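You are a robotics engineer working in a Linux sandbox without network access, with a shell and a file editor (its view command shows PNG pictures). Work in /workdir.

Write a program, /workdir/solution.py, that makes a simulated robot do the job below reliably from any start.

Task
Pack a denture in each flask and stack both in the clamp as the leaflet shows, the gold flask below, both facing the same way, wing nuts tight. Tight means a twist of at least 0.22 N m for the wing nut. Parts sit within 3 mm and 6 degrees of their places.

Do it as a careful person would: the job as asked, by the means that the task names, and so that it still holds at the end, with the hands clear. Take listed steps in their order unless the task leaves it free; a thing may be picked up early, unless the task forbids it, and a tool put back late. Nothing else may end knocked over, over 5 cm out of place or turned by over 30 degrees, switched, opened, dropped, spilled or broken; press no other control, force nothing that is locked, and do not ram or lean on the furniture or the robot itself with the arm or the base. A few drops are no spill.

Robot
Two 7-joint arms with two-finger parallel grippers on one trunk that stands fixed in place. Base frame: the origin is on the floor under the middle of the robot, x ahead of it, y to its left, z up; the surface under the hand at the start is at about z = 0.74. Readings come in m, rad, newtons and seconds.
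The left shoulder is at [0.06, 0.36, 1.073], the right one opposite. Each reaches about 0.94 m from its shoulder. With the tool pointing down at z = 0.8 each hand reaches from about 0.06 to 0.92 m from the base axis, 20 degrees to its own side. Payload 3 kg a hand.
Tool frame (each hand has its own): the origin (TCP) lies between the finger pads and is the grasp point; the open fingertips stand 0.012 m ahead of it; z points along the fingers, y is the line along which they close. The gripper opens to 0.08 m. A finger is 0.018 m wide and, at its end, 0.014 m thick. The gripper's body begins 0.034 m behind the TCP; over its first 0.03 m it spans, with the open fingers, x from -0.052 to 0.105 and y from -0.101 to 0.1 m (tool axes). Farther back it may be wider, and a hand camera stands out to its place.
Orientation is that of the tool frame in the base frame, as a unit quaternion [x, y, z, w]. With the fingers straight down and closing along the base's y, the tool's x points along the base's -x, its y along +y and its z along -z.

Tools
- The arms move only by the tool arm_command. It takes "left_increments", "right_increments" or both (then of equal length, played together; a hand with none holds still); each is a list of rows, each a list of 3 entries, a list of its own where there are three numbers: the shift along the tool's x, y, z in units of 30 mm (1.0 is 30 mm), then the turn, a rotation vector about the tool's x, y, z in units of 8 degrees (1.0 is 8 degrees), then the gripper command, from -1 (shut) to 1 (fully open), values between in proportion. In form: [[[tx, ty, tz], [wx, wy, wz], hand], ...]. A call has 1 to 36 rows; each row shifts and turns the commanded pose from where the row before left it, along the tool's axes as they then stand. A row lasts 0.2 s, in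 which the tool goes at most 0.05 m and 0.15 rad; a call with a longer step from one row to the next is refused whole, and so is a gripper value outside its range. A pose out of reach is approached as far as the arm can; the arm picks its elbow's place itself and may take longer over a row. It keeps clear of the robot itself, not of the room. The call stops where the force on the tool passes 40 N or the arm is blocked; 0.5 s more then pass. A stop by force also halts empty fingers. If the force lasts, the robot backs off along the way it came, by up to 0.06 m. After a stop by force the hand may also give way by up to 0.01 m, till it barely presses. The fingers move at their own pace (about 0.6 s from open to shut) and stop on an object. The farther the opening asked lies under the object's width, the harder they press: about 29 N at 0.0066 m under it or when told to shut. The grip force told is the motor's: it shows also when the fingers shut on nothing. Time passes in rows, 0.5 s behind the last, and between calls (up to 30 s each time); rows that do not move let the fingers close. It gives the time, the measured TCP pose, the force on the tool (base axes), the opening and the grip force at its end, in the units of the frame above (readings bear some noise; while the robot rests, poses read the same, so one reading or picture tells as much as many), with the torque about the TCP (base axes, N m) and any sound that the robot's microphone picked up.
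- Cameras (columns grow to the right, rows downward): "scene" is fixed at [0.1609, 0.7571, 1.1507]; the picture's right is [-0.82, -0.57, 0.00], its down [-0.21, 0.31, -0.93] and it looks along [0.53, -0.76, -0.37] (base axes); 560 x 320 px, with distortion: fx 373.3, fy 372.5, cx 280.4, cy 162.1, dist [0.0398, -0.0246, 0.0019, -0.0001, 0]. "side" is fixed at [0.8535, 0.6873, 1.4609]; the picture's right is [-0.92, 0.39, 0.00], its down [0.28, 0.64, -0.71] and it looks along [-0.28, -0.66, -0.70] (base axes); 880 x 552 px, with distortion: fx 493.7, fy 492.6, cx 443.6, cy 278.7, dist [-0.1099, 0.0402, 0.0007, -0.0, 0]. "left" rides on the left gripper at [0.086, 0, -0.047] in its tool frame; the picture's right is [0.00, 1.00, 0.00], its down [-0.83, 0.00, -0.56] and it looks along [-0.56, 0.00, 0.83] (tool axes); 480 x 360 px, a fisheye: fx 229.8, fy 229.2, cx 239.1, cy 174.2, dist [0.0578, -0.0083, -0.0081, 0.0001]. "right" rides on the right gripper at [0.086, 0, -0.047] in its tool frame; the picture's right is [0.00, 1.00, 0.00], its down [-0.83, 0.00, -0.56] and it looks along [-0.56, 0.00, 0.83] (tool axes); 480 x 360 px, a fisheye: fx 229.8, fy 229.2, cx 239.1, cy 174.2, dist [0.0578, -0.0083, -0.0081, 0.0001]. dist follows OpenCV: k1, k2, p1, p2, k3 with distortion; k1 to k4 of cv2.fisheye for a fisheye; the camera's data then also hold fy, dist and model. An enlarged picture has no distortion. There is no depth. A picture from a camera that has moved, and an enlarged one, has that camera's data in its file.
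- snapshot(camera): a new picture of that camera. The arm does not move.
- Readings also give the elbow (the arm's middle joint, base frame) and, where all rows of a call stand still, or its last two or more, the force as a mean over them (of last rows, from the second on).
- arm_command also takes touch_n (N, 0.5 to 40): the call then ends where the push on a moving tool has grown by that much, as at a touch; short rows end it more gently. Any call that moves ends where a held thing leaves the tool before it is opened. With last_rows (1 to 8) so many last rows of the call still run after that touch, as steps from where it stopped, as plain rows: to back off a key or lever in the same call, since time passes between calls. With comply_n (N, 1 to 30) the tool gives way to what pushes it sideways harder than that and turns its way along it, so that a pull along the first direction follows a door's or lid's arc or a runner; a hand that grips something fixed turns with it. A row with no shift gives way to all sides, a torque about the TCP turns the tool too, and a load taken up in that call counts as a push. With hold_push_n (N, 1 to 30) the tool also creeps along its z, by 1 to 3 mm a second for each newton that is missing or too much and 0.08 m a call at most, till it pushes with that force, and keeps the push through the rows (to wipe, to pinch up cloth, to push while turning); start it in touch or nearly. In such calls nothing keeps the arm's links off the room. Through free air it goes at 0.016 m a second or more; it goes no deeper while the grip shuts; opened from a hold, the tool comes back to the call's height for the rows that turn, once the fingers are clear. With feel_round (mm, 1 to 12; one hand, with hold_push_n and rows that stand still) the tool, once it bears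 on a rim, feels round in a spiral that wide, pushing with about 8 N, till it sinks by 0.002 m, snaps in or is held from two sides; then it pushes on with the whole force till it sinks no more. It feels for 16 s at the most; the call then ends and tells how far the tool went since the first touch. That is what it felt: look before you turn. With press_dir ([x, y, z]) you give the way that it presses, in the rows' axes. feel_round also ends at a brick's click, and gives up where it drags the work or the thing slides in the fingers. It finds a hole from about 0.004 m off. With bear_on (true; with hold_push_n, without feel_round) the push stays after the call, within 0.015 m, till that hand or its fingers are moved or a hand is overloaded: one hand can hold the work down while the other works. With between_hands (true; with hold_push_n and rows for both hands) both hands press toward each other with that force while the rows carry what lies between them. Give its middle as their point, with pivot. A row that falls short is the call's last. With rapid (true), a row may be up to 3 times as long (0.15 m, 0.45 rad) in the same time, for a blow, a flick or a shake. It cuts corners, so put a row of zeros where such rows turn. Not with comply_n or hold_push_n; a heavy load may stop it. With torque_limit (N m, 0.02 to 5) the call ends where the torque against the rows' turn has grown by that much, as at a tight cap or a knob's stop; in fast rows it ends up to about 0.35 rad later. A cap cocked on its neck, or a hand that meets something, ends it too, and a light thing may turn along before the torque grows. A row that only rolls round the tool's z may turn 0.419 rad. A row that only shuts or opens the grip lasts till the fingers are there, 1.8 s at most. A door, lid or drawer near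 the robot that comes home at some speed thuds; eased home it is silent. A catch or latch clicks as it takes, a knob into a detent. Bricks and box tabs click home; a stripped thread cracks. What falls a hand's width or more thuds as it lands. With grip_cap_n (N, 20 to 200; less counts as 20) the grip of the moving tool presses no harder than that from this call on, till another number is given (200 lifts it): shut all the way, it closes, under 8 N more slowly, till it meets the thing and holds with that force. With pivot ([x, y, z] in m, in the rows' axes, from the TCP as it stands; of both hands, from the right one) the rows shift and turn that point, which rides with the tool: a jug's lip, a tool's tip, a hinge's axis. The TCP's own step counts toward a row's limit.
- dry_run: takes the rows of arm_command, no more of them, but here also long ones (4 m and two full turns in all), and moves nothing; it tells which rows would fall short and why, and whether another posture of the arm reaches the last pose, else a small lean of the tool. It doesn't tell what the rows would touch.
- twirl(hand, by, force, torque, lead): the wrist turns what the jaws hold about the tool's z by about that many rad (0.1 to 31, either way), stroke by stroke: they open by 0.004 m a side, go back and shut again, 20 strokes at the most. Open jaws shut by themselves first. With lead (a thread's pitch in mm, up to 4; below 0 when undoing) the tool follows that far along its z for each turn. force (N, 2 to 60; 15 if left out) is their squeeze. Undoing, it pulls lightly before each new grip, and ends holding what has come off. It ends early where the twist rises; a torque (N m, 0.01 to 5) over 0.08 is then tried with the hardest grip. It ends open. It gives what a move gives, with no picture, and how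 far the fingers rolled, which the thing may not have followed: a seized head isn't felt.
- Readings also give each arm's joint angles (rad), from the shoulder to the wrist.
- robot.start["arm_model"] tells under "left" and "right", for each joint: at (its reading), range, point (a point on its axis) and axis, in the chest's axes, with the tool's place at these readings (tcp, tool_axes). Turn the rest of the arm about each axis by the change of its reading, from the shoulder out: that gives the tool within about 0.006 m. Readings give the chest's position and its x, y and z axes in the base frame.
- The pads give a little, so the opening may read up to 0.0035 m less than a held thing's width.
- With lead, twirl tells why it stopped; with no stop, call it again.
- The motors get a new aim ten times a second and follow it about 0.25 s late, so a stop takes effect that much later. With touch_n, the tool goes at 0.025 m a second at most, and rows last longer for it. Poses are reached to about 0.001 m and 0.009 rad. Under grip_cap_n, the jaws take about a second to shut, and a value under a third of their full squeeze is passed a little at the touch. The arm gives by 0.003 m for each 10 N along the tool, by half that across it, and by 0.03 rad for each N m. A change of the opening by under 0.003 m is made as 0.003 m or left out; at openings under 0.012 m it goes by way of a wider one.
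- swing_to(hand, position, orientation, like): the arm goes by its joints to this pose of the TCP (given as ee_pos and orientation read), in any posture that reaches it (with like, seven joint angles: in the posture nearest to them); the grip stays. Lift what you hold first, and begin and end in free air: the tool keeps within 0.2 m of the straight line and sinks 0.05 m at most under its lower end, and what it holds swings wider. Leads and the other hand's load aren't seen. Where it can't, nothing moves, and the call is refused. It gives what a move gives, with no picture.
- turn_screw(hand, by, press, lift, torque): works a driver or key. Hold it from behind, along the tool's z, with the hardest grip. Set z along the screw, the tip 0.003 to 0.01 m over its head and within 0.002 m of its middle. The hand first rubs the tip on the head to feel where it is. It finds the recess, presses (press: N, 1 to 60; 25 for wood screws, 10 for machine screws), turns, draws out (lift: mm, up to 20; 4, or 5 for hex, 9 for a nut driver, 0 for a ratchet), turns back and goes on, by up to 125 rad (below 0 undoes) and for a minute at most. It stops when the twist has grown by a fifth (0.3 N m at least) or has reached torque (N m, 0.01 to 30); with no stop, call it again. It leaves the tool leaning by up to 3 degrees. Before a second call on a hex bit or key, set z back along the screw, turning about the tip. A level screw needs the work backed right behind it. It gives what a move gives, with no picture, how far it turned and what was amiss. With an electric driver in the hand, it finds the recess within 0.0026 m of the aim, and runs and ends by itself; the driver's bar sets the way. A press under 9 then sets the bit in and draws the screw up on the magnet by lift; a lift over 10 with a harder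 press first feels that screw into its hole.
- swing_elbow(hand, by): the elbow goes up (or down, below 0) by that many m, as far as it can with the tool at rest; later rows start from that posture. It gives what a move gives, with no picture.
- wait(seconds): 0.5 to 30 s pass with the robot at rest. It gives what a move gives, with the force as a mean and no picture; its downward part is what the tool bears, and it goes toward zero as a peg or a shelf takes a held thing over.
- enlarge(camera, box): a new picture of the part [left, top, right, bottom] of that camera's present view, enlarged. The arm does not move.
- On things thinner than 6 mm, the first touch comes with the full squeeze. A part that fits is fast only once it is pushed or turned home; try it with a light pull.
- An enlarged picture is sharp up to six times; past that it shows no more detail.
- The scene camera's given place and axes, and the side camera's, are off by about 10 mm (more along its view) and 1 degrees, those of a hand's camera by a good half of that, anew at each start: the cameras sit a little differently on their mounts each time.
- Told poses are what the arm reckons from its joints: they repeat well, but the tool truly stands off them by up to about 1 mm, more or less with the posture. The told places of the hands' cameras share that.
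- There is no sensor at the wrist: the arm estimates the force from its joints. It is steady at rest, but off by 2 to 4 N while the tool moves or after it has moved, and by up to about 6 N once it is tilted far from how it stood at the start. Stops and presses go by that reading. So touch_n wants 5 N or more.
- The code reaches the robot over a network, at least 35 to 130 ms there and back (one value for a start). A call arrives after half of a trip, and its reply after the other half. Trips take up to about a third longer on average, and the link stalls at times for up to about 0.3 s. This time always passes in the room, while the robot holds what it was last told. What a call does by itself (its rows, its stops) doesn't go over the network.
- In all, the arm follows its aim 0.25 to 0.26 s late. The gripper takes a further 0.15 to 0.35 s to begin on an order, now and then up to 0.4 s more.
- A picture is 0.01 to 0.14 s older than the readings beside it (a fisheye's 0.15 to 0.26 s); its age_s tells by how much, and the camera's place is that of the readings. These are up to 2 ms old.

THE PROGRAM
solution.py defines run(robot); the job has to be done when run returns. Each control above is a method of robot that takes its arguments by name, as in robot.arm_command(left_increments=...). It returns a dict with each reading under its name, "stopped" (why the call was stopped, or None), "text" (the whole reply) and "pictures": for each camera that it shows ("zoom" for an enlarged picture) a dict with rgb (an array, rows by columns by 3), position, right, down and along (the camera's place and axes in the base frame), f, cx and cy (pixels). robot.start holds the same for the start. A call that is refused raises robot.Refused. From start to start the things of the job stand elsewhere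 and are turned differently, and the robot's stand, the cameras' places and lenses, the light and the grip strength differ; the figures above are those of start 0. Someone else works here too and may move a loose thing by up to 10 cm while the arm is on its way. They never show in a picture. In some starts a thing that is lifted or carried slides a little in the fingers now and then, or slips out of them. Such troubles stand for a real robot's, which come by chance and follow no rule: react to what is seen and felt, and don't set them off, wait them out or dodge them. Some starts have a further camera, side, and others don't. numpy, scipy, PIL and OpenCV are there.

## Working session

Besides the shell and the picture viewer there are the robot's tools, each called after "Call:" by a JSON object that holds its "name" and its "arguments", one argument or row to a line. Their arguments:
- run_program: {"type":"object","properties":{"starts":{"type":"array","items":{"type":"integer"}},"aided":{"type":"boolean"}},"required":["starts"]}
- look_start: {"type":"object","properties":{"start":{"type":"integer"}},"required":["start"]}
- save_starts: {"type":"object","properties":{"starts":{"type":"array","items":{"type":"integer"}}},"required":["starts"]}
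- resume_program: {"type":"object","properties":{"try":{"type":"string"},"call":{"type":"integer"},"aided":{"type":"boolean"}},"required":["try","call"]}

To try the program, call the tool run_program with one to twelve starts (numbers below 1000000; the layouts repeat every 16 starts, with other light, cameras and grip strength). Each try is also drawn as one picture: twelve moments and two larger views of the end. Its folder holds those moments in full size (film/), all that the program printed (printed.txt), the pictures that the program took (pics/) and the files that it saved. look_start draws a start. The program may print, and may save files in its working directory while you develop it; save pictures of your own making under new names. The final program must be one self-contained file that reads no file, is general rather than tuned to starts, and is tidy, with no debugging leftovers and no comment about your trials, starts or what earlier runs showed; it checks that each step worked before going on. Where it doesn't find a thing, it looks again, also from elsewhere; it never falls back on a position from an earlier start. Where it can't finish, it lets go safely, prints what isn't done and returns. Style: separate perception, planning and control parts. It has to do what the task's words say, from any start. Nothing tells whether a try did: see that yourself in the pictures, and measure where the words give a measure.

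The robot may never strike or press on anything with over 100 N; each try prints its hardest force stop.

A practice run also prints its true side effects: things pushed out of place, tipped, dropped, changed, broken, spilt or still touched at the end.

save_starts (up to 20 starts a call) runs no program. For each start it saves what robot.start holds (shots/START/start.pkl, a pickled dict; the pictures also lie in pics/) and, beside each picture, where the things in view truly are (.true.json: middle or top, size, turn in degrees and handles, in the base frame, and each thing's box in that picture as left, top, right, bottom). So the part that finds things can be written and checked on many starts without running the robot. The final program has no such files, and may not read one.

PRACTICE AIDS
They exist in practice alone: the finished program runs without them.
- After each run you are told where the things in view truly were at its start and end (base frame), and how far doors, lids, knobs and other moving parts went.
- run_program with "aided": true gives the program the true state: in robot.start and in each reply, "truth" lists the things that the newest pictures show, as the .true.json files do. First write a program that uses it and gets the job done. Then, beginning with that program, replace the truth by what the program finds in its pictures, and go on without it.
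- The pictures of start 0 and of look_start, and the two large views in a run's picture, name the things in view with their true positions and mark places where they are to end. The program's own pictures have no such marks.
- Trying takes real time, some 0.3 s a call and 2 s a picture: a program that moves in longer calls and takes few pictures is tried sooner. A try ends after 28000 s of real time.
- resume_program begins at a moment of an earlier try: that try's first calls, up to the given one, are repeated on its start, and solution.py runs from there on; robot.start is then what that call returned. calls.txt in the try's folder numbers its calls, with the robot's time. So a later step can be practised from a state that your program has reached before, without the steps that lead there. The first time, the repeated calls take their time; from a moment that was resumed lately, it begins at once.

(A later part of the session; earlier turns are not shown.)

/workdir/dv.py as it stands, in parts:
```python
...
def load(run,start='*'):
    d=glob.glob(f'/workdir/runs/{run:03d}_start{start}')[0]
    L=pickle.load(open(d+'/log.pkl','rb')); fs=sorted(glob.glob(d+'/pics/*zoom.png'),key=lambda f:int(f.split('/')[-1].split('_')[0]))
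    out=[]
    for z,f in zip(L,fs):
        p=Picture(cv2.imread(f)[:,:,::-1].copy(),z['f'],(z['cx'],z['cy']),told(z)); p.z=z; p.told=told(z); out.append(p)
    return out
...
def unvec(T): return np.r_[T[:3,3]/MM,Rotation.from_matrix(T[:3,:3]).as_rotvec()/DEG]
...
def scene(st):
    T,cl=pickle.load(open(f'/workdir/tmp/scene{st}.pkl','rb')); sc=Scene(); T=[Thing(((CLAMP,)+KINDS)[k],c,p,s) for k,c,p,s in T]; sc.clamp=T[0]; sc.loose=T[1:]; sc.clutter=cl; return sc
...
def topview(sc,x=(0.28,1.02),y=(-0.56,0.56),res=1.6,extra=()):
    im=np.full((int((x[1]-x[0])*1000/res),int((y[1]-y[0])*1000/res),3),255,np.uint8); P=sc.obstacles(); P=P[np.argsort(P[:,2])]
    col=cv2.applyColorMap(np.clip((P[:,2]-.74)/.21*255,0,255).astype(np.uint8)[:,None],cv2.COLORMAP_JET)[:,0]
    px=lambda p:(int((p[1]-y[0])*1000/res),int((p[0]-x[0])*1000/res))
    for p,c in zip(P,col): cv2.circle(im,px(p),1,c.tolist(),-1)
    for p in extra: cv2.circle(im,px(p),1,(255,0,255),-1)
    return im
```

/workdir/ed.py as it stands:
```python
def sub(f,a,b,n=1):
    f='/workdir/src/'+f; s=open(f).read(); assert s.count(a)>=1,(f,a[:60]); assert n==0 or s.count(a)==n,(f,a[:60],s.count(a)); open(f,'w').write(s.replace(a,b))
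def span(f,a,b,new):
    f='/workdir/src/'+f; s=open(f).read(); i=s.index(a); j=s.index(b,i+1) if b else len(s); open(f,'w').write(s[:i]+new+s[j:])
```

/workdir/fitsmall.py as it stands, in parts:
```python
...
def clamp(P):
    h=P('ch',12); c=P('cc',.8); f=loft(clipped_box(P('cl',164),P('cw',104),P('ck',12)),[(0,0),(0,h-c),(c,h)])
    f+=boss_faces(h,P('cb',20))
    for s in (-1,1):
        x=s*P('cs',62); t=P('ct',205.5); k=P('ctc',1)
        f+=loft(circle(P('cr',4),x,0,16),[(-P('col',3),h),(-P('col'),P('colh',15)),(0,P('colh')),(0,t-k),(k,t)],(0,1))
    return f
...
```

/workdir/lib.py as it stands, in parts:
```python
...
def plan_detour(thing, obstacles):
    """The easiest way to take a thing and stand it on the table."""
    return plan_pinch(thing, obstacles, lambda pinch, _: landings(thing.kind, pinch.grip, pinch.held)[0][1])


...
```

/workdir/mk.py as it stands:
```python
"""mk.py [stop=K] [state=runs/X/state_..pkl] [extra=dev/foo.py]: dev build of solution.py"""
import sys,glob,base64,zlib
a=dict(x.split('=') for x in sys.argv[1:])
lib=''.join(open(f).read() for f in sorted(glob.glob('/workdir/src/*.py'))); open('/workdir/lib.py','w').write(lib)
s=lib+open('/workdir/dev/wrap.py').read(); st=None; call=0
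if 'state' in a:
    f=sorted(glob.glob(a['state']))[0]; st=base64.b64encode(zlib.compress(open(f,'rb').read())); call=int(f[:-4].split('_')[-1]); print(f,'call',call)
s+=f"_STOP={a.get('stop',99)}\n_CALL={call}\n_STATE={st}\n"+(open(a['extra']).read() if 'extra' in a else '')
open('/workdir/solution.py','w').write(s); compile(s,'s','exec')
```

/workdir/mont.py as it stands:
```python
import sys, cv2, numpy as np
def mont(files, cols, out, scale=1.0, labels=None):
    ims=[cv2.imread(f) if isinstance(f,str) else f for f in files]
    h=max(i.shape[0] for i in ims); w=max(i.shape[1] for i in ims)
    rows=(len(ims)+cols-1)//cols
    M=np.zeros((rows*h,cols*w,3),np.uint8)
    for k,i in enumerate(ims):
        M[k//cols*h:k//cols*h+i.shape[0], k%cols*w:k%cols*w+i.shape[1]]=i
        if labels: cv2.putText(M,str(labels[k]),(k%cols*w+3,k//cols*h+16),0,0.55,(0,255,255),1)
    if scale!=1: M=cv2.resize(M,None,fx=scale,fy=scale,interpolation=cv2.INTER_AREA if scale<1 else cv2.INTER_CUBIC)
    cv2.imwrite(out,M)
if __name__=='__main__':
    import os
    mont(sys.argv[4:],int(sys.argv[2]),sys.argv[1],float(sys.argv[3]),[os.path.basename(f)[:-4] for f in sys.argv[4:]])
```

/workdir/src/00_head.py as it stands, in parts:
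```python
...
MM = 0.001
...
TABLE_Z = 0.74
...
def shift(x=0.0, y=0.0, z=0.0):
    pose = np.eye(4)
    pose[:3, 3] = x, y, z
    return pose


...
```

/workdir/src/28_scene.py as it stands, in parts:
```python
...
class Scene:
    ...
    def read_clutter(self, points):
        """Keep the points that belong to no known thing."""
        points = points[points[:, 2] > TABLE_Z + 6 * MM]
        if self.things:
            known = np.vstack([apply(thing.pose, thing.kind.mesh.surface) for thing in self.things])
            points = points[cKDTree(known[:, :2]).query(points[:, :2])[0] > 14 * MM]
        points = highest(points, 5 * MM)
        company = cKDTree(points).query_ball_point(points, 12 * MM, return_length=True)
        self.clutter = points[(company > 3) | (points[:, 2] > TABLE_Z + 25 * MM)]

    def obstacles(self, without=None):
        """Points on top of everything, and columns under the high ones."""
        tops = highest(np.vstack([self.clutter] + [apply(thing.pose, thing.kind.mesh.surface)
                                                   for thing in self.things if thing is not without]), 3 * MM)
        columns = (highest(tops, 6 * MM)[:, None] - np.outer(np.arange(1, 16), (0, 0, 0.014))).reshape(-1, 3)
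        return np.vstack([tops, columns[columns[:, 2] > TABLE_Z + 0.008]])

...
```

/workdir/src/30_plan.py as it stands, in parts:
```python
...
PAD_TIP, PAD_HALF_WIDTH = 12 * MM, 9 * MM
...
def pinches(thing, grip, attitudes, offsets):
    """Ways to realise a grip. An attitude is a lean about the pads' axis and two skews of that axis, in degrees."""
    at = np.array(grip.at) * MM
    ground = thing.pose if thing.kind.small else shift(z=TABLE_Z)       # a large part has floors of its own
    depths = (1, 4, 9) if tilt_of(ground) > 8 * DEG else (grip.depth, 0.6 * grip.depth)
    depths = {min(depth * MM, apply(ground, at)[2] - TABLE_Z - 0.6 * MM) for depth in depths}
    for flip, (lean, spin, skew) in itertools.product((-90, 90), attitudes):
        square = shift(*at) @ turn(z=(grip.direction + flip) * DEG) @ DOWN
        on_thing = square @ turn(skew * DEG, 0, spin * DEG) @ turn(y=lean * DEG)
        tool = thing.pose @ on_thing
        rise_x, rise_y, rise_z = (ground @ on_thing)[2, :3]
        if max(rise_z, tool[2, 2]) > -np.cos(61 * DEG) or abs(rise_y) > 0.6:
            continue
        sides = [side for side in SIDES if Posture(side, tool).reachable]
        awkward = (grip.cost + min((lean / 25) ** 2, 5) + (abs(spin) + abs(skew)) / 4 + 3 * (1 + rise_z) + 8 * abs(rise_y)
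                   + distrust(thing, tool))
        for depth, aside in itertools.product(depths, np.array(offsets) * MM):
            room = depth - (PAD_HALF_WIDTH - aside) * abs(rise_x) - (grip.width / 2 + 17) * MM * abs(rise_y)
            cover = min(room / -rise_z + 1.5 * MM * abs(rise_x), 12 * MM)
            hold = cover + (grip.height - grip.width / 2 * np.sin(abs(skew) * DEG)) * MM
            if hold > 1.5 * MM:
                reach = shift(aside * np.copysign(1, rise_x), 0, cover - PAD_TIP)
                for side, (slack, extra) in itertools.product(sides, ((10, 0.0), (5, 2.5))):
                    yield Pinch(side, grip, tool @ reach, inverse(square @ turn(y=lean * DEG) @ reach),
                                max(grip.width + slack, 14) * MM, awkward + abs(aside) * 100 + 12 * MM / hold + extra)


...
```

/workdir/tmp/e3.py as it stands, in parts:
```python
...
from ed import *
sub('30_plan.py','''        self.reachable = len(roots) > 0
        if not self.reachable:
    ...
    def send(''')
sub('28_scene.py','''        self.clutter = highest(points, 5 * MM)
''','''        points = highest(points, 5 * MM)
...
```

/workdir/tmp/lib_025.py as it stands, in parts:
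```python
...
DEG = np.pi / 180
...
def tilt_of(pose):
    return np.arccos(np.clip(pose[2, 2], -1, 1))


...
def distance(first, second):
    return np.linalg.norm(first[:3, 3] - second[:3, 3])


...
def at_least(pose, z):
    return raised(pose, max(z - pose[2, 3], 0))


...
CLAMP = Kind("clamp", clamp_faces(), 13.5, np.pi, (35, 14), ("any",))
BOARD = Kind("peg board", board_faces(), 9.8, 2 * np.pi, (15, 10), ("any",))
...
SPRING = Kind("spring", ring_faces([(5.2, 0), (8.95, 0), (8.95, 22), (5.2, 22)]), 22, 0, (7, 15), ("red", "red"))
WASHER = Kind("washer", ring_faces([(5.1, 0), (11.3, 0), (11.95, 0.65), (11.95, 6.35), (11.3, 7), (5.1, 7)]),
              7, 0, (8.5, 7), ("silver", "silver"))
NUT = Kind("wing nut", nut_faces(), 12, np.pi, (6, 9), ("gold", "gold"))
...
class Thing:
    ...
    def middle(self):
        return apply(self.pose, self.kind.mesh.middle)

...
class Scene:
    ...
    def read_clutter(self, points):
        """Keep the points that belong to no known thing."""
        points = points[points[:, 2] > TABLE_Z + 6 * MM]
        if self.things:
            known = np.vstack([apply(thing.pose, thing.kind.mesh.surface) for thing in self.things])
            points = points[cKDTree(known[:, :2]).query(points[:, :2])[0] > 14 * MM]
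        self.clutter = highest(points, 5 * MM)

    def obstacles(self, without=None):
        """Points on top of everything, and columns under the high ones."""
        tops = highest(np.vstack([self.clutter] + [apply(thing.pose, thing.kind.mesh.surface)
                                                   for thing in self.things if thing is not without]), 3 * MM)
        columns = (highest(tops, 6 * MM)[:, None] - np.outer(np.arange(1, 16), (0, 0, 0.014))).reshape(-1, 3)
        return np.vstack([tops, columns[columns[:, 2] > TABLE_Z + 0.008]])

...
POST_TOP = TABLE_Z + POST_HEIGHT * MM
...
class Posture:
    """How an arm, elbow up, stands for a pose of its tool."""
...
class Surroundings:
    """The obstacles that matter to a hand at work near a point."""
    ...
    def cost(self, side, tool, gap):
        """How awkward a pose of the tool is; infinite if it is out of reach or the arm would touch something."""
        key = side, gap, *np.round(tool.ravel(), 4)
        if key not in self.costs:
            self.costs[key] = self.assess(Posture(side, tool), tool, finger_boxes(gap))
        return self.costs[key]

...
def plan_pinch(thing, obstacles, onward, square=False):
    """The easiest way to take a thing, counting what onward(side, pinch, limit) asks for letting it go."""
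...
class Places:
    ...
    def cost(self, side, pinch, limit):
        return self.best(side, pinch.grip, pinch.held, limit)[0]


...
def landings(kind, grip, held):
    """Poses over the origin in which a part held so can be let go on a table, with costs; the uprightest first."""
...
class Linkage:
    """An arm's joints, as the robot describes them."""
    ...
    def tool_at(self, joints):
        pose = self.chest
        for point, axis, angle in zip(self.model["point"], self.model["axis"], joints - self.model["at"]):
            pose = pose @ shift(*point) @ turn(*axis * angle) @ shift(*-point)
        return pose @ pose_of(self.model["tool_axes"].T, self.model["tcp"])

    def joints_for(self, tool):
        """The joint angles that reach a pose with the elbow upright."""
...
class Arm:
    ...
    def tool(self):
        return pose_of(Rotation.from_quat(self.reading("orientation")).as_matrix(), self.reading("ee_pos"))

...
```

```bash
cd /workdir && export OMP_NUM_THREADS=1 && cat > t10.py <<'E'
from dv import *
import sys, importlib.util
spec=importlib.util.spec_from_file_location('old','tmp/lib_025.py'); old=importlib.util.module_from_spec(spec); sys.modules['old']=old; spec.loader.exec_module(old)
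def get(st,xy):
    sc=scene(st); sc.read_clutter(sc.clutter); x=min(sc.loose,key=lambda t:np.linalg.norm(t.middle[:2]*1000-xy)+999*(not t.kind.small))
    sc.loose=[t for t in sc.loose if t is x or t.kind in (BOARD,NUT) or t.kind is WASHER and x.kind is SPRING]; return sc,x
start=pickle.load(open('shots/0/start.pkl','rb'))
for st,xy in ((2,(912,-189)),(13,(791,-82))):
    sc,x=get(st,xy); ob=sc.obstacles(x)
    ox=old.Thing(next(k for k in old.KINDS if k.name==x.kind.name),x.colour,x.pose)
    p=old.plan_pinch(ox,ob,lambda side,pinch,limit: old.landings(ox.kind,pinch.grip,pinch.held)[0][1])
    print(st,x.kind.name,unvec(x.pose),tilt_of(x.pose)/DEG, 'clamp',unvec(sc.clamp.pose))
    if not p: print('old none'); continue
    print(p.side,p.tool,p.opening)
    P=Posture(p.side,p.tool); print(P.reachable,P.stretch,P.joints, 'above',Posture(p.side,at_least(p.tool,POST_TOP+.08)).stretch)
    L=Linkage(p.side,start); q=L.joints_for(p.tool,p.tool); print(q,distance(L.tool_at(q),p.tool))
    print(Surroundings(ob,x.middle).cost(p.side,p.tool,p.opening))
E
python t10.py; grep -n "class Posture" -A42 tmp/lib_025.py
```

```text
2 spring [ 912.472 -189.123  739.817    0.      -0.       0.528] 0.0006137539969068568 clamp [493.152  14.683 741.519   0.143   0.062 170.858]
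right [[ 0.438  0.603  0.667  0.909]
 [ 0.568 -0.761  0.314 -0.19 ]
 [ 0.697  0.241 -0.676  0.763]
 [ 0.     0.     0.     1.   ]] 0.028
True 0.7046964547035897 [0.253 1.373 0.    0.874 1.068 0.156 1.618] above 0.6619852861008492
[0.253 1.373 0.001 0.872 1.069 0.156 1.617] 2.4297235563795925e-07
9.37001415024864
13 wing nut [794.786 -73.435 749.628 100.724 -20.062 -18.19 ] 102.06887864299725 clamp [650.071  22.628 740.      0.      0.     87.948]
old none
974:class Posture:
975-    """How an arm, elbow up, stands for a pose of its tool."""
976-
977-    def __init__(self, side, tool):
978-        axis = tool[:3, 2]
979-        flange = tool[:3, 3] - WRIST_RISE * axis - shoulder_of(side)
980-        outward, pitch = unit(flange * (1, 1, 0)), -0.6
981-        for _ in range(3):
982-            ahead = outward + (0, 0, np.tan(max(pitch, -1.0)))
983-            link = unit(ahead - (ahead @ axis) * axis)
984-            wrist = flange - WRIST_OFFSET * link
985-            stretch, outward = np.linalg.norm(wrist), unit(wrist * (1, 1, 0))
986-            bend = np.arccos(min((FOREARM ** 2 + stretch ** 2 - UPPER_ARM ** 2) / (2 * FOREARM * stretch), 1))
987-            pitch = np.arcsin(wrist[2] / stretch) - bend - FOREARM_CRANK
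988-        self.link = link @ tool[:3, :3]
989-        self.hinge = OUTWARD[side] * np.array([-self.link[1], self.link[0], 0])
990-        self.forearm = (outward * np.cos(pitch) + (0, 0, np.sin(pitch))) @ tool[:3, :3]
991-        roll = abs(wrap(OUTWARD[side] * np.arctan2(-self.link[1], -self.link[0]) - ROLL_MIDDLE))
992-        kink = self.forearm @ self.link
993-        sideways = abs(outward[0] * axis[1] - outward[1] * axis[0])
994-        self.reachable = 0.22 < stretch < 0.708 and roll < ROLL_SPAN and kink > -0.42 and tool[1, 3] * OUTWARD[side] > -0.14
995-        self.strain = ((max(stretch - 0.66, 0) / 0.04) ** 2 + (max(roll - 2.0, 0) / 0.7) ** 2
996-                       + 12 * sideways * max(0.5 - kink, 0) + 3 * max(-tool[1, 3] * OUTWARD[side], 0))
997-
998-    def clearance(self, points):
999-        """The least distance of points, given in the tool frame, from the wrist and the forearm."""
1000-        axis = np.array([0, 0, 1.0])
1001-        flange = -WRIST_RISE * axis
1002-        wrist = flange - WRIST_OFFSET * self.link
1003-        solids = [(flange, axis, 0.045, 0.11), ((flange + wrist) / 2, axis, 0.048, 0.05),
1004-                  (wrist + 0.035 * self.hinge, self.hinge, 0.049, 0.092),
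1005-                  (wrist - 0.1 * self.forearm + 0.085 * self.hinge, self.forearm, 0.046, 0.1),
1006-                  (wrist - 0.2 * self.forearm, self.forearm, 0.06, 0.1)]
1007-        return min(cylinder_clearance(*solid, points) for solid in solids) if points.size else 1.0
1008-
1009-
1010-class Surroundings:
1011-    """The obstacles that matter to a hand at work near a point."""
1012-
1013-    def __init__(self, obstacles, point, margin=2.5 * MM):
1014-        apart, height = np.linalg.norm(obstacles[:, :2] - point[:2], axis=1), obstacles[:, 2] - TABLE_Z
1015-        self.close = obstacles[apart < 0.085]
1016-        self.near = obstacles[(apart < 0.2) & (height > 0.008)]
```

```bash
cd /workdir && export OMP_NUM_THREADS=1 && python mk.py && grep -n "^def pinches" -A58 tmp/lib_025.py; cat > t11.py <<'E'
from dv import *
import sys
d=lambda p:p and '%s %.0f lean %.0f'%(p.side[0],p.cost,np.arccos(-p.tool[2,2])/DEG)
def get(st,xy):
    sc=scene(st); sc.read_clutter(sc.clutter); x=min(sc.loose,key=lambda t:np.linalg.norm(t.middle[:2]*1000-xy)+999*(not t.kind.small))
    sc.loose=[t for t in sc.loose if t is x or t.kind in (BOARD,NUT) or t.kind is WASHER and x.kind is SPRING]; return sc,x
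ims=[]
for st,xy in ((2,(912,-189)),(13,(791,-82))):
    sc,x=get(st,xy); t=time.time(); print(st,x.kind.name,d(plan_detour(x,sc.obstacles(x))),'%.0fs'%(time.time()-t),flush=True)
    for t in scene(st).things:
        if t.kind.small or t.kind in (BOARD,CLAMP): print('  ',t.kind.name,unvec(t.pose),t.score)
    ims.append(topview(sc,x=(0.5,1.02),y=(-0.4,0.25),res=1.0))
cv2.imwrite('tmp/m.png',np.hstack(ims))
E
python t11.py
```

```text
1105:def pinches(thing, grip, attitudes, offsets):
1106-    """Ways to realise a grip. An attitude is a lean about the pads' axis and two skews of that axis, in degrees."""
1107-    at = np.array(grip.at) * MM
1108-    ground = thing.pose if thing.kind.small else shift(z=TABLE_Z)       # a large part has floors of its own
1109-    depths = (1, 4, 9) if tilt_of(ground) > 8 * DEG else (grip.depth, 0.6 * grip.depth)
1110-    depths = {min(depth * MM, apply(ground, at)[2] - TABLE_Z - 0.6 * MM) for depth in depths}
1111-    for flip, (lean, spin, skew) in itertools.product((-90, 90), attitudes):
1112-        square = shift(*at) @ turn(z=(grip.direction + flip) * DEG) @ DOWN
1113-        on_thing = square @ turn(skew * DEG, 0, spin * DEG) @ turn(y=lean * DEG)
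1114-        tool = thing.pose @ on_thing
1115-        rise_x, rise_y, rise_z = (ground @ on_thing)[2, :3]
1116-        if max(rise_z, tool[2, 2]) > -np.cos(61 * DEG) or abs(rise_y) > 0.6 \
1117-                or not any(Posture(side, tool).reachable for side in SIDES):
1118-            continue
1119-        awkward = grip.cost + min((lean / 25) ** 2, 5) + (abs(spin) + abs(skew)) / 4 + 3 * (1 + rise_z) + 8 * abs(rise_y)
1120-        for depth, aside in itertools.product(depths, np.array(offsets) * MM):
1121-            room = depth - (PAD_HALF_WIDTH - aside) * abs(rise_x) - (grip.width / 2 + 17) * MM * abs(rise_y)
1122-            cover = min(room / -rise_z + 1.5 * MM * abs(rise_x), 12 * MM)
1123-            hold = cover + (grip.height - grip.width / 2 * np.sin(abs(skew) * DEG)) * MM
1124-            if hold > 1.5 * MM:
1125-                reach = shift(aside * np.copysign(1, rise_x), 0, cover - PAD_TIP)
1126-                for slack, extra in ((10, 0.0), (5, 2.5)):
1127-                    yield Pinch(grip, tool @ reach, inverse(square @ turn(y=lean * DEG) @ reach),
1128-                                max(grip.width + slack, 14) * MM, awkward + abs(aside) * 100 + 12 * MM / hold + extra)
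1129-
1130-
1131-def plan_pinch(thing, obstacles, onward, square=False):
1132-    """The easiest way to take a thing, counting what onward(side, pinch, limit) asks for letting it go."""
1133-    if not thing.kind.period and tilt_of(thing.pose) > 4 * DEG:
1134-        thing.pose = thing.pose @ turn(z=np.arctan2(thing.pose[2, 1], thing.pose[2, 0]))
1135-    skews = list(itertools.product((0, 7), range(-21, 22, 7))) if thing.kind.small else [(0, 0)]
1136-    plain = [(lean, 0, 0) for lean in (0, -10, 10, -22, 22, -35, 35)], (0, 3.5)
1137-    fine = [(lean, *skew) for lean in range(-180, 180, 5) for skew in skews], (0, -3.5, 3.5, -6.5, 6.5)
1138-    origin = Surroundings(obstacles, thing.middle)
1139-    best, best_cost = None, np.inf
1140-    for search in [([(0, 0, 0)], (0,))] if square else (plain, fine):
1141-        choices = [pinch for grip in GRIPS[thing.kind][:1 if square else None] for pinch in pinches(thing, grip, *search)]
1142-        for pinch, side in itertools.product(sorted(choices, key=lambda pinch: pinch.cost), SIDES):
1143-            if pinch.cost > best_cost - 0.3:
1144-                break
1145-            cost = pinch.cost + origin.cost(side, pinch.tool, pinch.opening)
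1146-            if cost < best_cost:
1147-                cost += onward(side, pinch, best_cost - cost)
1148-            if cost < best_cost:
1149-                best, best_cost = replace(pinch, side=side, cost=cost), cost
1150-        if best_cost < 10:
1151-            break
1152-    return best
1153-
1154-
1155-class Places:
1156-    """Poses in which a part may be let go, as (pose, cost) pairs."""
1157-
1158-    def __init__(self, poses, obstacles, margin=2.5 * MM):
1159-        self.poses = poses
1160-        self.around = cache(lambda x, y: Surroundings(obstacles, (x, y), margin))
1161-
1162-    def best(self, side, grip, held, limit=np.inf):
1163-        """The cost and pose that suit a part held so; no pose if none costs less than the limit."""
2 spring None 4s
   clamp [493.152  14.683 741.519   0.143   0.062 170.858] 0.0
   peg board [785.083  49.716 738.475  -0.016   0.017 -90.36 ] 0.8371392470917954
   spring [783.55  341.776 737.576   0.     -0.002   1.579] 0.929375282697241
   spring [ 912.472 -189.123  739.817    0.      -0.       0.528] 0.8779193028813113
   wing nut [636.421  59.576 740.806  -0.     -0.    163.554] 0.609237335189503
   wing nut [751.161 101.498 750.042  -0.001  -0.001  34.976] 0.5670830054319359
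   washer [629.476 120.135 739.014   0.      0.    -14.198] 0.9470389111567873
   washer [746.952 276.49  742.893   0.001  -0.001  -0.036] 0.8107164092483331
13 wing nut None 1s
   clamp [650.071  22.628 740.      0.      0.     87.948] 0.0
   peg board [834.544  15.558 740.      0.      0.    -89.991] 0.743980609544193
   spring [845.472  18.382 751.534  -0.001   0.      0.714] 0.8901439163368101
   spring [853.382  82.188 751.526  -0.001  -0.     -2.256] 0.8877325743524341
   wing nut [794.786 -73.435 749.628 100.724 -20.062 -18.19 ] 0.7598196417475944
   wing nut [487.479  -3.148 740.      0.      0.    138.277] 0.6933825891286841
   washer [897.253 338.079 740.      0.      0.     -1.379] 0.7335833643372234
   washer [795.474  80.875 746.589  -2.87  -49.273   3.596] 0.7107562554785662
```

View /workdir/tmp/m.png

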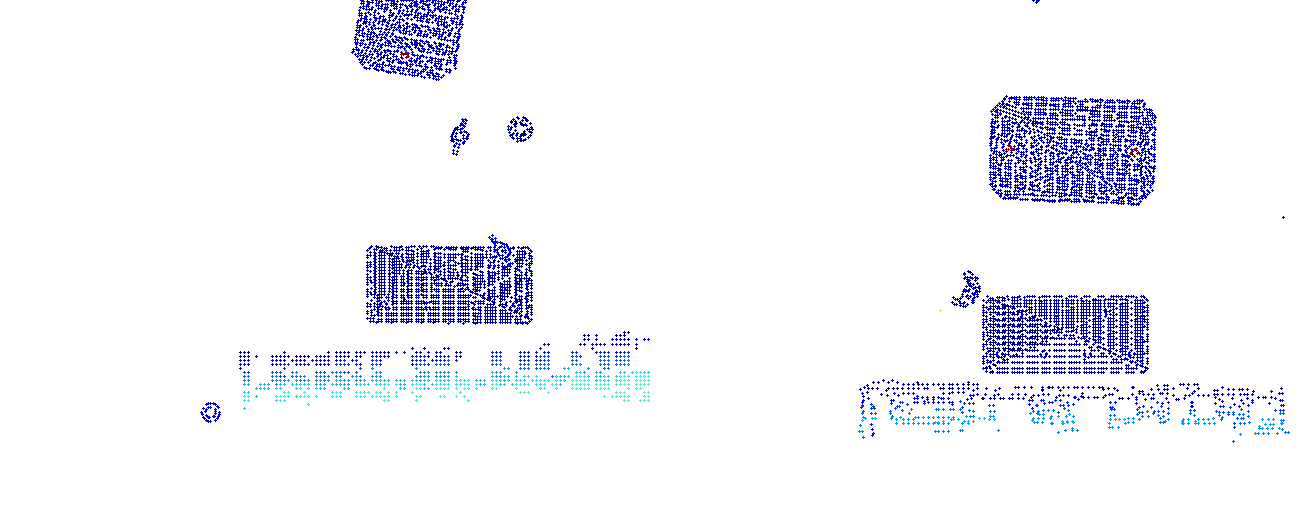

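```bash
cd /workdir && export OMP_NUM_THREADS=1 && cat > e4.py <<'E'
from ed import *
sub('30_plan.py',"if Posture(side, tool).reachable]","if Posture(side, tool @ shift(z=-PAD_TIP)).reachable]")
span('28_scene.py',"        company = cKDTree","\n    def obstacles",'''        reach = np.where(points[:, 2] > TABLE_Z + 25 * MM, 35 * MM, 12 * MM)
        self.clutter = points[cKDTree(points).query_ball_point(points, reach, return_length=True) > 3]
''')
E
python e4.py && python mk.py && (python t9.py a > tmp/t9a.txt 2>&1 &) ; python - <<'E'
from dv import *
for st in range(16):
    sc=scene(st); a=sc.clutter.copy(); sc.read_clutter(sc.clutter); b=sc.clutter
    gone=a[cKDTree(b).query(a)[0]>1e-6]; gone=gone[gone[:,2]>.765]
    print(st,len(a),len(b),(gone*1000).round().astype(int).tolist()[:8])
E
sleep 100; cat tmp/t9a.txt; cat dev/wrap.py
```

```text
0 13835 1065 [[528, 488, 768], [528, 488, 772], [528, 492, 768], [528, 492, 772], [528, 492, 780], [528, 496, 768], [528, 496, 772], [528, 500, 768]]
1 1335 1294 []
2 14075 1064 [[524, 504, 768], [524, 512, 768], [524, 516, 768], [528, 488, 768], [528, 492, 768], [528, 492, 772], [528, 496, 768], [528, 496, 772]]
3 13014 1078 [[524, 496, 772], [524, 500, 772], [524, 512, 772], [524, 516, 772], [528, 484, 768], [528, 488, 768], [528, 488, 772], [528, 492, 768]]
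4 13217 1106 [[460, -124, 772], [460, -124, 780], [460, -124, 788], [460, -124, 796], [460, -124, 804], [460, -124, 812], [460, -124, 820], [460, -124, 828]]
5 17845 1488 [[464, 132, 768], [464, 132, 776], [464, 132, 784], [464, 132, 792], [464, 132, 800], [464, 132, 808], [464, 132, 816], [464, 132, 824]]
6 14605 1154 [[524, 496, 772], [524, 500, 772], [524, 512, 768], [528, 488, 768], [528, 492, 768], [528, 492, 772], [528, 496, 768], [528, 500, 768]]
7 16440 1301 [[524, 448, 768], [524, 448, 776], [524, 452, 768], [524, 452, 776], [524, 456, 768], [524, 456, 772], [524, 460, 768], [524, 460, 772]]
8 9323 1272 [[300, -160, 768], [304, -160, 768], [304, -160, 772], [304, -160, 776], [304, -160, 780], [304, -160, 784], [308, -160, 768], [308, -160, 772]]
9 14313 1156 [[524, 512, 772], [528, 488, 768], [528, 492, 768], [528, 492, 772], [528, 496, 768], [528, 496, 772], [528, 500, 772], [528, 504, 772]]
10 7979 977 [[284, 156, 768], [288, -20, 768], [288, -20, 776], [288, -20, 784], [288, -20, 792], [288, -20, 800], [288, -20, 808], [288, -16, 768]]
11 12406 1035 [[524, 496, 768], [524, 496, 772], [524, 500, 768], [524, 500, 772], [524, 504, 768], [524, 504, 772], [524, 512, 772], [528, 488, 772]]
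12 14550 1158 [[448, -88, 772], [452, -88, 772], [452, -88, 780], [524, 512, 768], [524, 512, 772], [524, 516, 768], [524, 516, 772], [528, 484, 768]]
13 1220 1142 [[811, -110, 863]]
14 13563 1104 [[524, 496, 772], [524, 500, 772], [528, 488, 768], [528, 492, 768], [528, 492, 772], [528, 496, 768], [528, 496, 772], [528, 500, 772]]
15 1152 1076 [[324, -42, 856]]
2 spring r 11 lean 45 4s None
7 washer l 23 lean 11 4s ('l', array([830.,  86., 775.]), array([-34.,  20.]), array([ 0.523, -0.   , -0.852]), '0s')
13 wing nut r 21 lean 22 1s ('r', array([820., -99., 757.]), array([-34.,  20.]), array([ 0.272,  0.   , -0.962]), '0s')
13 spring l 20 lean 36 8s None
13 [0.    0.042 0.   ] drag l 9 lean 35 then l 10 lean 31
13 [ 0.    -0.042  0.   ] drag r 8 lean 35 then r 8 lean 40
13 [-0.03 -0.03  0.  ] drag r 8 lean 35 then r 8 lean 35
13 [-0.03  0.03  0.  ] drag l 9 lean 35 then l 7 lean 35
13 [-0.042  0.     0.   ] drag r 8 lean 35 then l 8 lean 35
13 [ 0.   -0.08  0.  ] drag r 7 lean 35 then r 4 lean 22
13 [0.   0.08 0.  ] drag l 9 lean 35 then l 3 lean 22
13 [-0.02 -0.1   0.  ] drag r 8 lean 35 then r 3 lean 10


# ---------------- dev wrapper ----------------
import pickle, io, base64, zlib, time, traceback
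_G = globals()
class _P(pickle.Pickler):
    def persistent_id(s, o):
        if isinstance(o, _Rec): return 'ROBOT'
        if isinstance(o, Kind) or (isinstance(o, type) and o.__module__ == Kind.__module__):
            return next(k for k, v in _G.items() if v is o)
def _dumps(o):
    b = io.BytesIO(); _P(b).dump(o); return b.getvalue()
def _loads(b, robot):
    u = pickle.Unpickler(io.BytesIO(b)); u.persistent_load = lambda k: robot if k == 'ROBOT' else _G[k]; return u.load()
def _v(T):
    return '[%.1f %.1f %.1f|%.1f %.1f %.1f]' % (*T[:3, 3] / MM, T[0, 2] / DEG, T[1, 2] / DEG, yaw_of(T if T[2, 2] > 0 else DOWN @ T) / DEG)
class _Rec:
    def __init__(s, robot, n=0):
        s.r = robot; s.start = robot.start; s.Refused = robot.Refused; s.n = n; s.f = open('replies.pkl', 'wb'); s.t = 0
        s.keep('start', {}, robot.start)
    def keep(s, name, kw, r):
        r = dict(r)
        r['pictures'] = {c: dict(p, rgb=cv2.imencode('.png', p['rgb'])[1]) for c, p in (r.get('pictures') or {}).items()}
        pickle.dump((s.n, name, kw, r), s.f); s.f.flush()
    def __getattr__(s, name):
        def call(**kw):
            try: r = getattr(s.r, name)(**kw)
            except s.Refused as e:
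                print('  REFUSED', name, e); raise
            s.n += 1; s.keep(name, kw, r); s.t = r.get('time', s.t)
            if r.get('stopped') and 'as much as was asked' not in r['stopped']: print('  #%d STOP %s' % (s.n, r['stopped'][:110]))
            if 'feel_round' in kw: print('  #%d FEEL' % s.n, [l for l in r['text'].split('\n') if not l.startswith(('left_', 'right_', 'chest', 'time'))])
            for word in ('sound', 'heard', 'reach', 'short', 'leant'):
                if word in r['text']: i = r['text'].index(word); print('  #%d TEXT %r' % (s.n, r['text'][max(i - 60, 0):i + 90])); break
            return r
        return call
_R = [None]; _HOOK = [None]
def _trace():
    loc = locate
    def locate_(mesh, pictures, guesses, *a, **k):
        fit = loc(mesh, pictures, guesses, *a, **k); st = [f.name for f in traceback.extract_stack()]
        if 'read_survey' not in st:
            name = next((n for n, v in _G.items() if isinstance(v, Kind) and v.mesh is mesh), '?')
            print('  #%d %s/%s %s %.2f %s d%s' % (_R[0].n, st[-3][:8], st[-2][:8], name, fit.score, _v(fit.pose), np.round((fit.pose - guesses[len(guesses) // 2])[:3, 3] / MM, 1)))
            if _HOOK[0]: _HOOK[0](_R[0].n, name, mesh, pictures, guesses, a, k, fit)
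        return fit
    _G['locate'] = locate_
    pl = plainest
    def plainest_(fits, *a):
        fit = pl(fits, *a); st = [f.name for f in traceback.extract_stack()]
        if 'read_survey' not in st: print('  #%d => %s %s %s' % (_R[0].n, st[-2][:8], ' '.join('%.2f%s' % (f.score, '*' * (f is fit)) for f in fits), _v(fit.pose)))
        return fit
    _G['plainest'] = plainest_
    def after(cls, name, text):
        f = getattr(cls, name, None)
        def g(s, *a, **k):
            r = f(s, *a, **k); _R[0].n > 30 and print('  #%d %s %s' % (_R[0].n, name, text(s, r, *a))); return r
        if f: setattr(cls, name, g)
    after(Worker, 'lower', lambda s, r, arm, *a: '%.1f F%s' % (r / MM, np.round(arm.reading('force'), 1)))
    after(Arm, 'open_to', lambda s, r, o: '%.1f gap %.1f N %.0f F%s %s' % (o / MM, s.gap / MM, s.reading('grip_force'), np.round(s.reading('force')), _v(s.tool)))
    after(Scene, 'read_survey', lambda s, r, *a: ' '.join('%s(%.0f,%.0f)%.2f' % (t.kind.name.split()[-1], *t.middle[:2] / MM, t.score) for t in s.things + s.doubtful))
    after(Job, 'stroke', lambda s, r, arm, nut, pace, tq: '%s %.1f %s' % (r, pace / DEG, _v(nut.pose)))
    tg = Job.tighten
    def tighten_(s):
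        print('STEP 19 tighten call %d t=%.0f' % (_R[0].n, _R[0].t))
        if _R[0].f: open('state_19_%d.pkl' % _R[0].n, 'wb').write(_dumps(s))
        if 19 >= _STOP: raise _Stop
        tg(s); print('DONE t=%.0f cpu=%.0f mishaps %d' % (_R[0].t, time.process_time(), open('log.txt').read().count('MISHAP')))
    Job.tighten = tighten_
    pick = Worker.pick
    def pick_(s, thing, t, *a, **k):
        print('  pick %s %s %s lean %.0f cost %.1f %s -> %s' % (thing.kind.name, _v(thing.pose), t.side, np.arccos(-t.tool[2, 2].clip(-1)) / DEG, t.cost, (t.grip.at, t.grip.direction), _v(t.held)))
        return pick(s, thing, t, *a, **k)
    Worker.pick = pick_
    Mishap.__init__ = lambda s, *a: (print('  #%d MISHAP' % _R[0].n, *a), Exception.__init__(s, *a))[1]
    fp = Job.fit_part
    def fit_part_(s, step, *a):
        k = len(s.scene.stack); print('STEP %d %s call %d t=%.0f cpu=%.0f' % (k, step.kind.name, _R[0].n, _R[0].t, time.process_time()))
        if _R[0].f: open('state_%02d_%d.pkl' % (k, _R[0].n), 'wb').write(_dumps(s))
        if k >= _STOP: raise _Stop
        return fp(s, step, *a)
    Job.fit_part = fit_part_
class _Stop(BaseException): pass
_run = run
def _resume(job): job.work()
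def run(robot):
    import sys; out = sys.stdout; sys.stdout = open('log.txt', 'w', buffering=1)
    _trace(); rec = _R[0] = _Rec(robot, _CALL)
    try:
        if _STATE:
            job = _loads(zlib.decompress(base64.b64decode(_STATE)), rec); job.steps = leaflet_steps()
            for a in job.arms.values(): a.linkage = Linkage(a.side, _MODEL)
            _resume(job)
        else: _run(rec)
    except _Stop: pass
    except Exception: print(traceback.format_exc()[-700:])
    sys.stdout = out; print(open('log.txt').read().strip().split('\n')[-1][:200])
_MODEL = {'arm_model': {'left': {'at': [0.1213, 0.13893, 0.08831, 1.96367, -0.01396, 1.03934, 0.21468], 'range': [[-2.86234, 2.86234], [-1.72788, 1.72788], [-2.86234, 2.86234], [0.10472, 3.03687], [-2.86234, 2.86234], [-0.57596, 3.12414], [-3.64774, 2.07694]], 'point': [[0.06, 0.36, 0.0], [0.06, 0.36, 0.0], [0.1034, 0.3547, 0.313], [0.1834, 0.3376, 0.3016], [0.5478, 0.2588, 0.1782], [0.5478, 0.2588, 0.1782], [0.6338, 0.24, 0.0712]], 'axis': [[0.0, 0.0, -1.0], [0.1211, 0.9926, 0.0], [-0.1375, 0.0168, -0.9904], [0.2073, 0.9782, -0.0122], [-0.8421, 0.1848, 0.5066], [0.2142, 0.9768, -0.0002], [-0.0001, 0.0002, 1.0]], 'slides': [False, False, False, False, False, False, False], 'tcp': [0.6338, 0.24, -0.0288], 'tool_axes': [[-1.0, 0.0013, -0.0001], [0.0013, 1.0, -0.0002], [0.0001, -0.0002, -1.0]]}, 'right': {'at': [0.19949, -0.1878, 0.09093, 2.33054, 0.02042, 0.99711, 0.27768], 'range': [[-2.86234, 2.86234], [-1.72788, 1.72788], [-2.86234, 2.86234], [0.10472, 3.03687], [-2.86234, 2.86234], [-0.57596, 3.12414], [-3.64774, 2.07694]], 'point': [[0.06, -0.36, 0.0], [0.06, -0.36, 0.0], [0.0022, -0.3717, 0.3104], [0.0798, -0.3484, 0.3258], [0.4327, -0.246, 0.187], [0.4327, -0.246, 0.187], [0.5174, -0.2218, 0.0801]], 'axis': [[0.0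, 0.0, 1.0], [-0.1982, 0.9802, 0.0], [-0.183, -0.037, 0.9824], [-0.2848, 0.9585, -0.0169], [0.8082, 0.2305, -0.5419], [-0.2742, 0.9617, 0.0002], [0.0008, 0.0004, -1.0]], 'slides': [False, False, False, False, False, False, False], 'tcp': [0.5175, -0.2218, -0.0199], 'tool_axes': [[-1.0, -0.0001, -0.0008], [-0.0001, 1.0, 0.0004], [0.0008, 0.0004, -1.0]]}}, 'chest position': [0.0, 0.0, 1.0731]}
```

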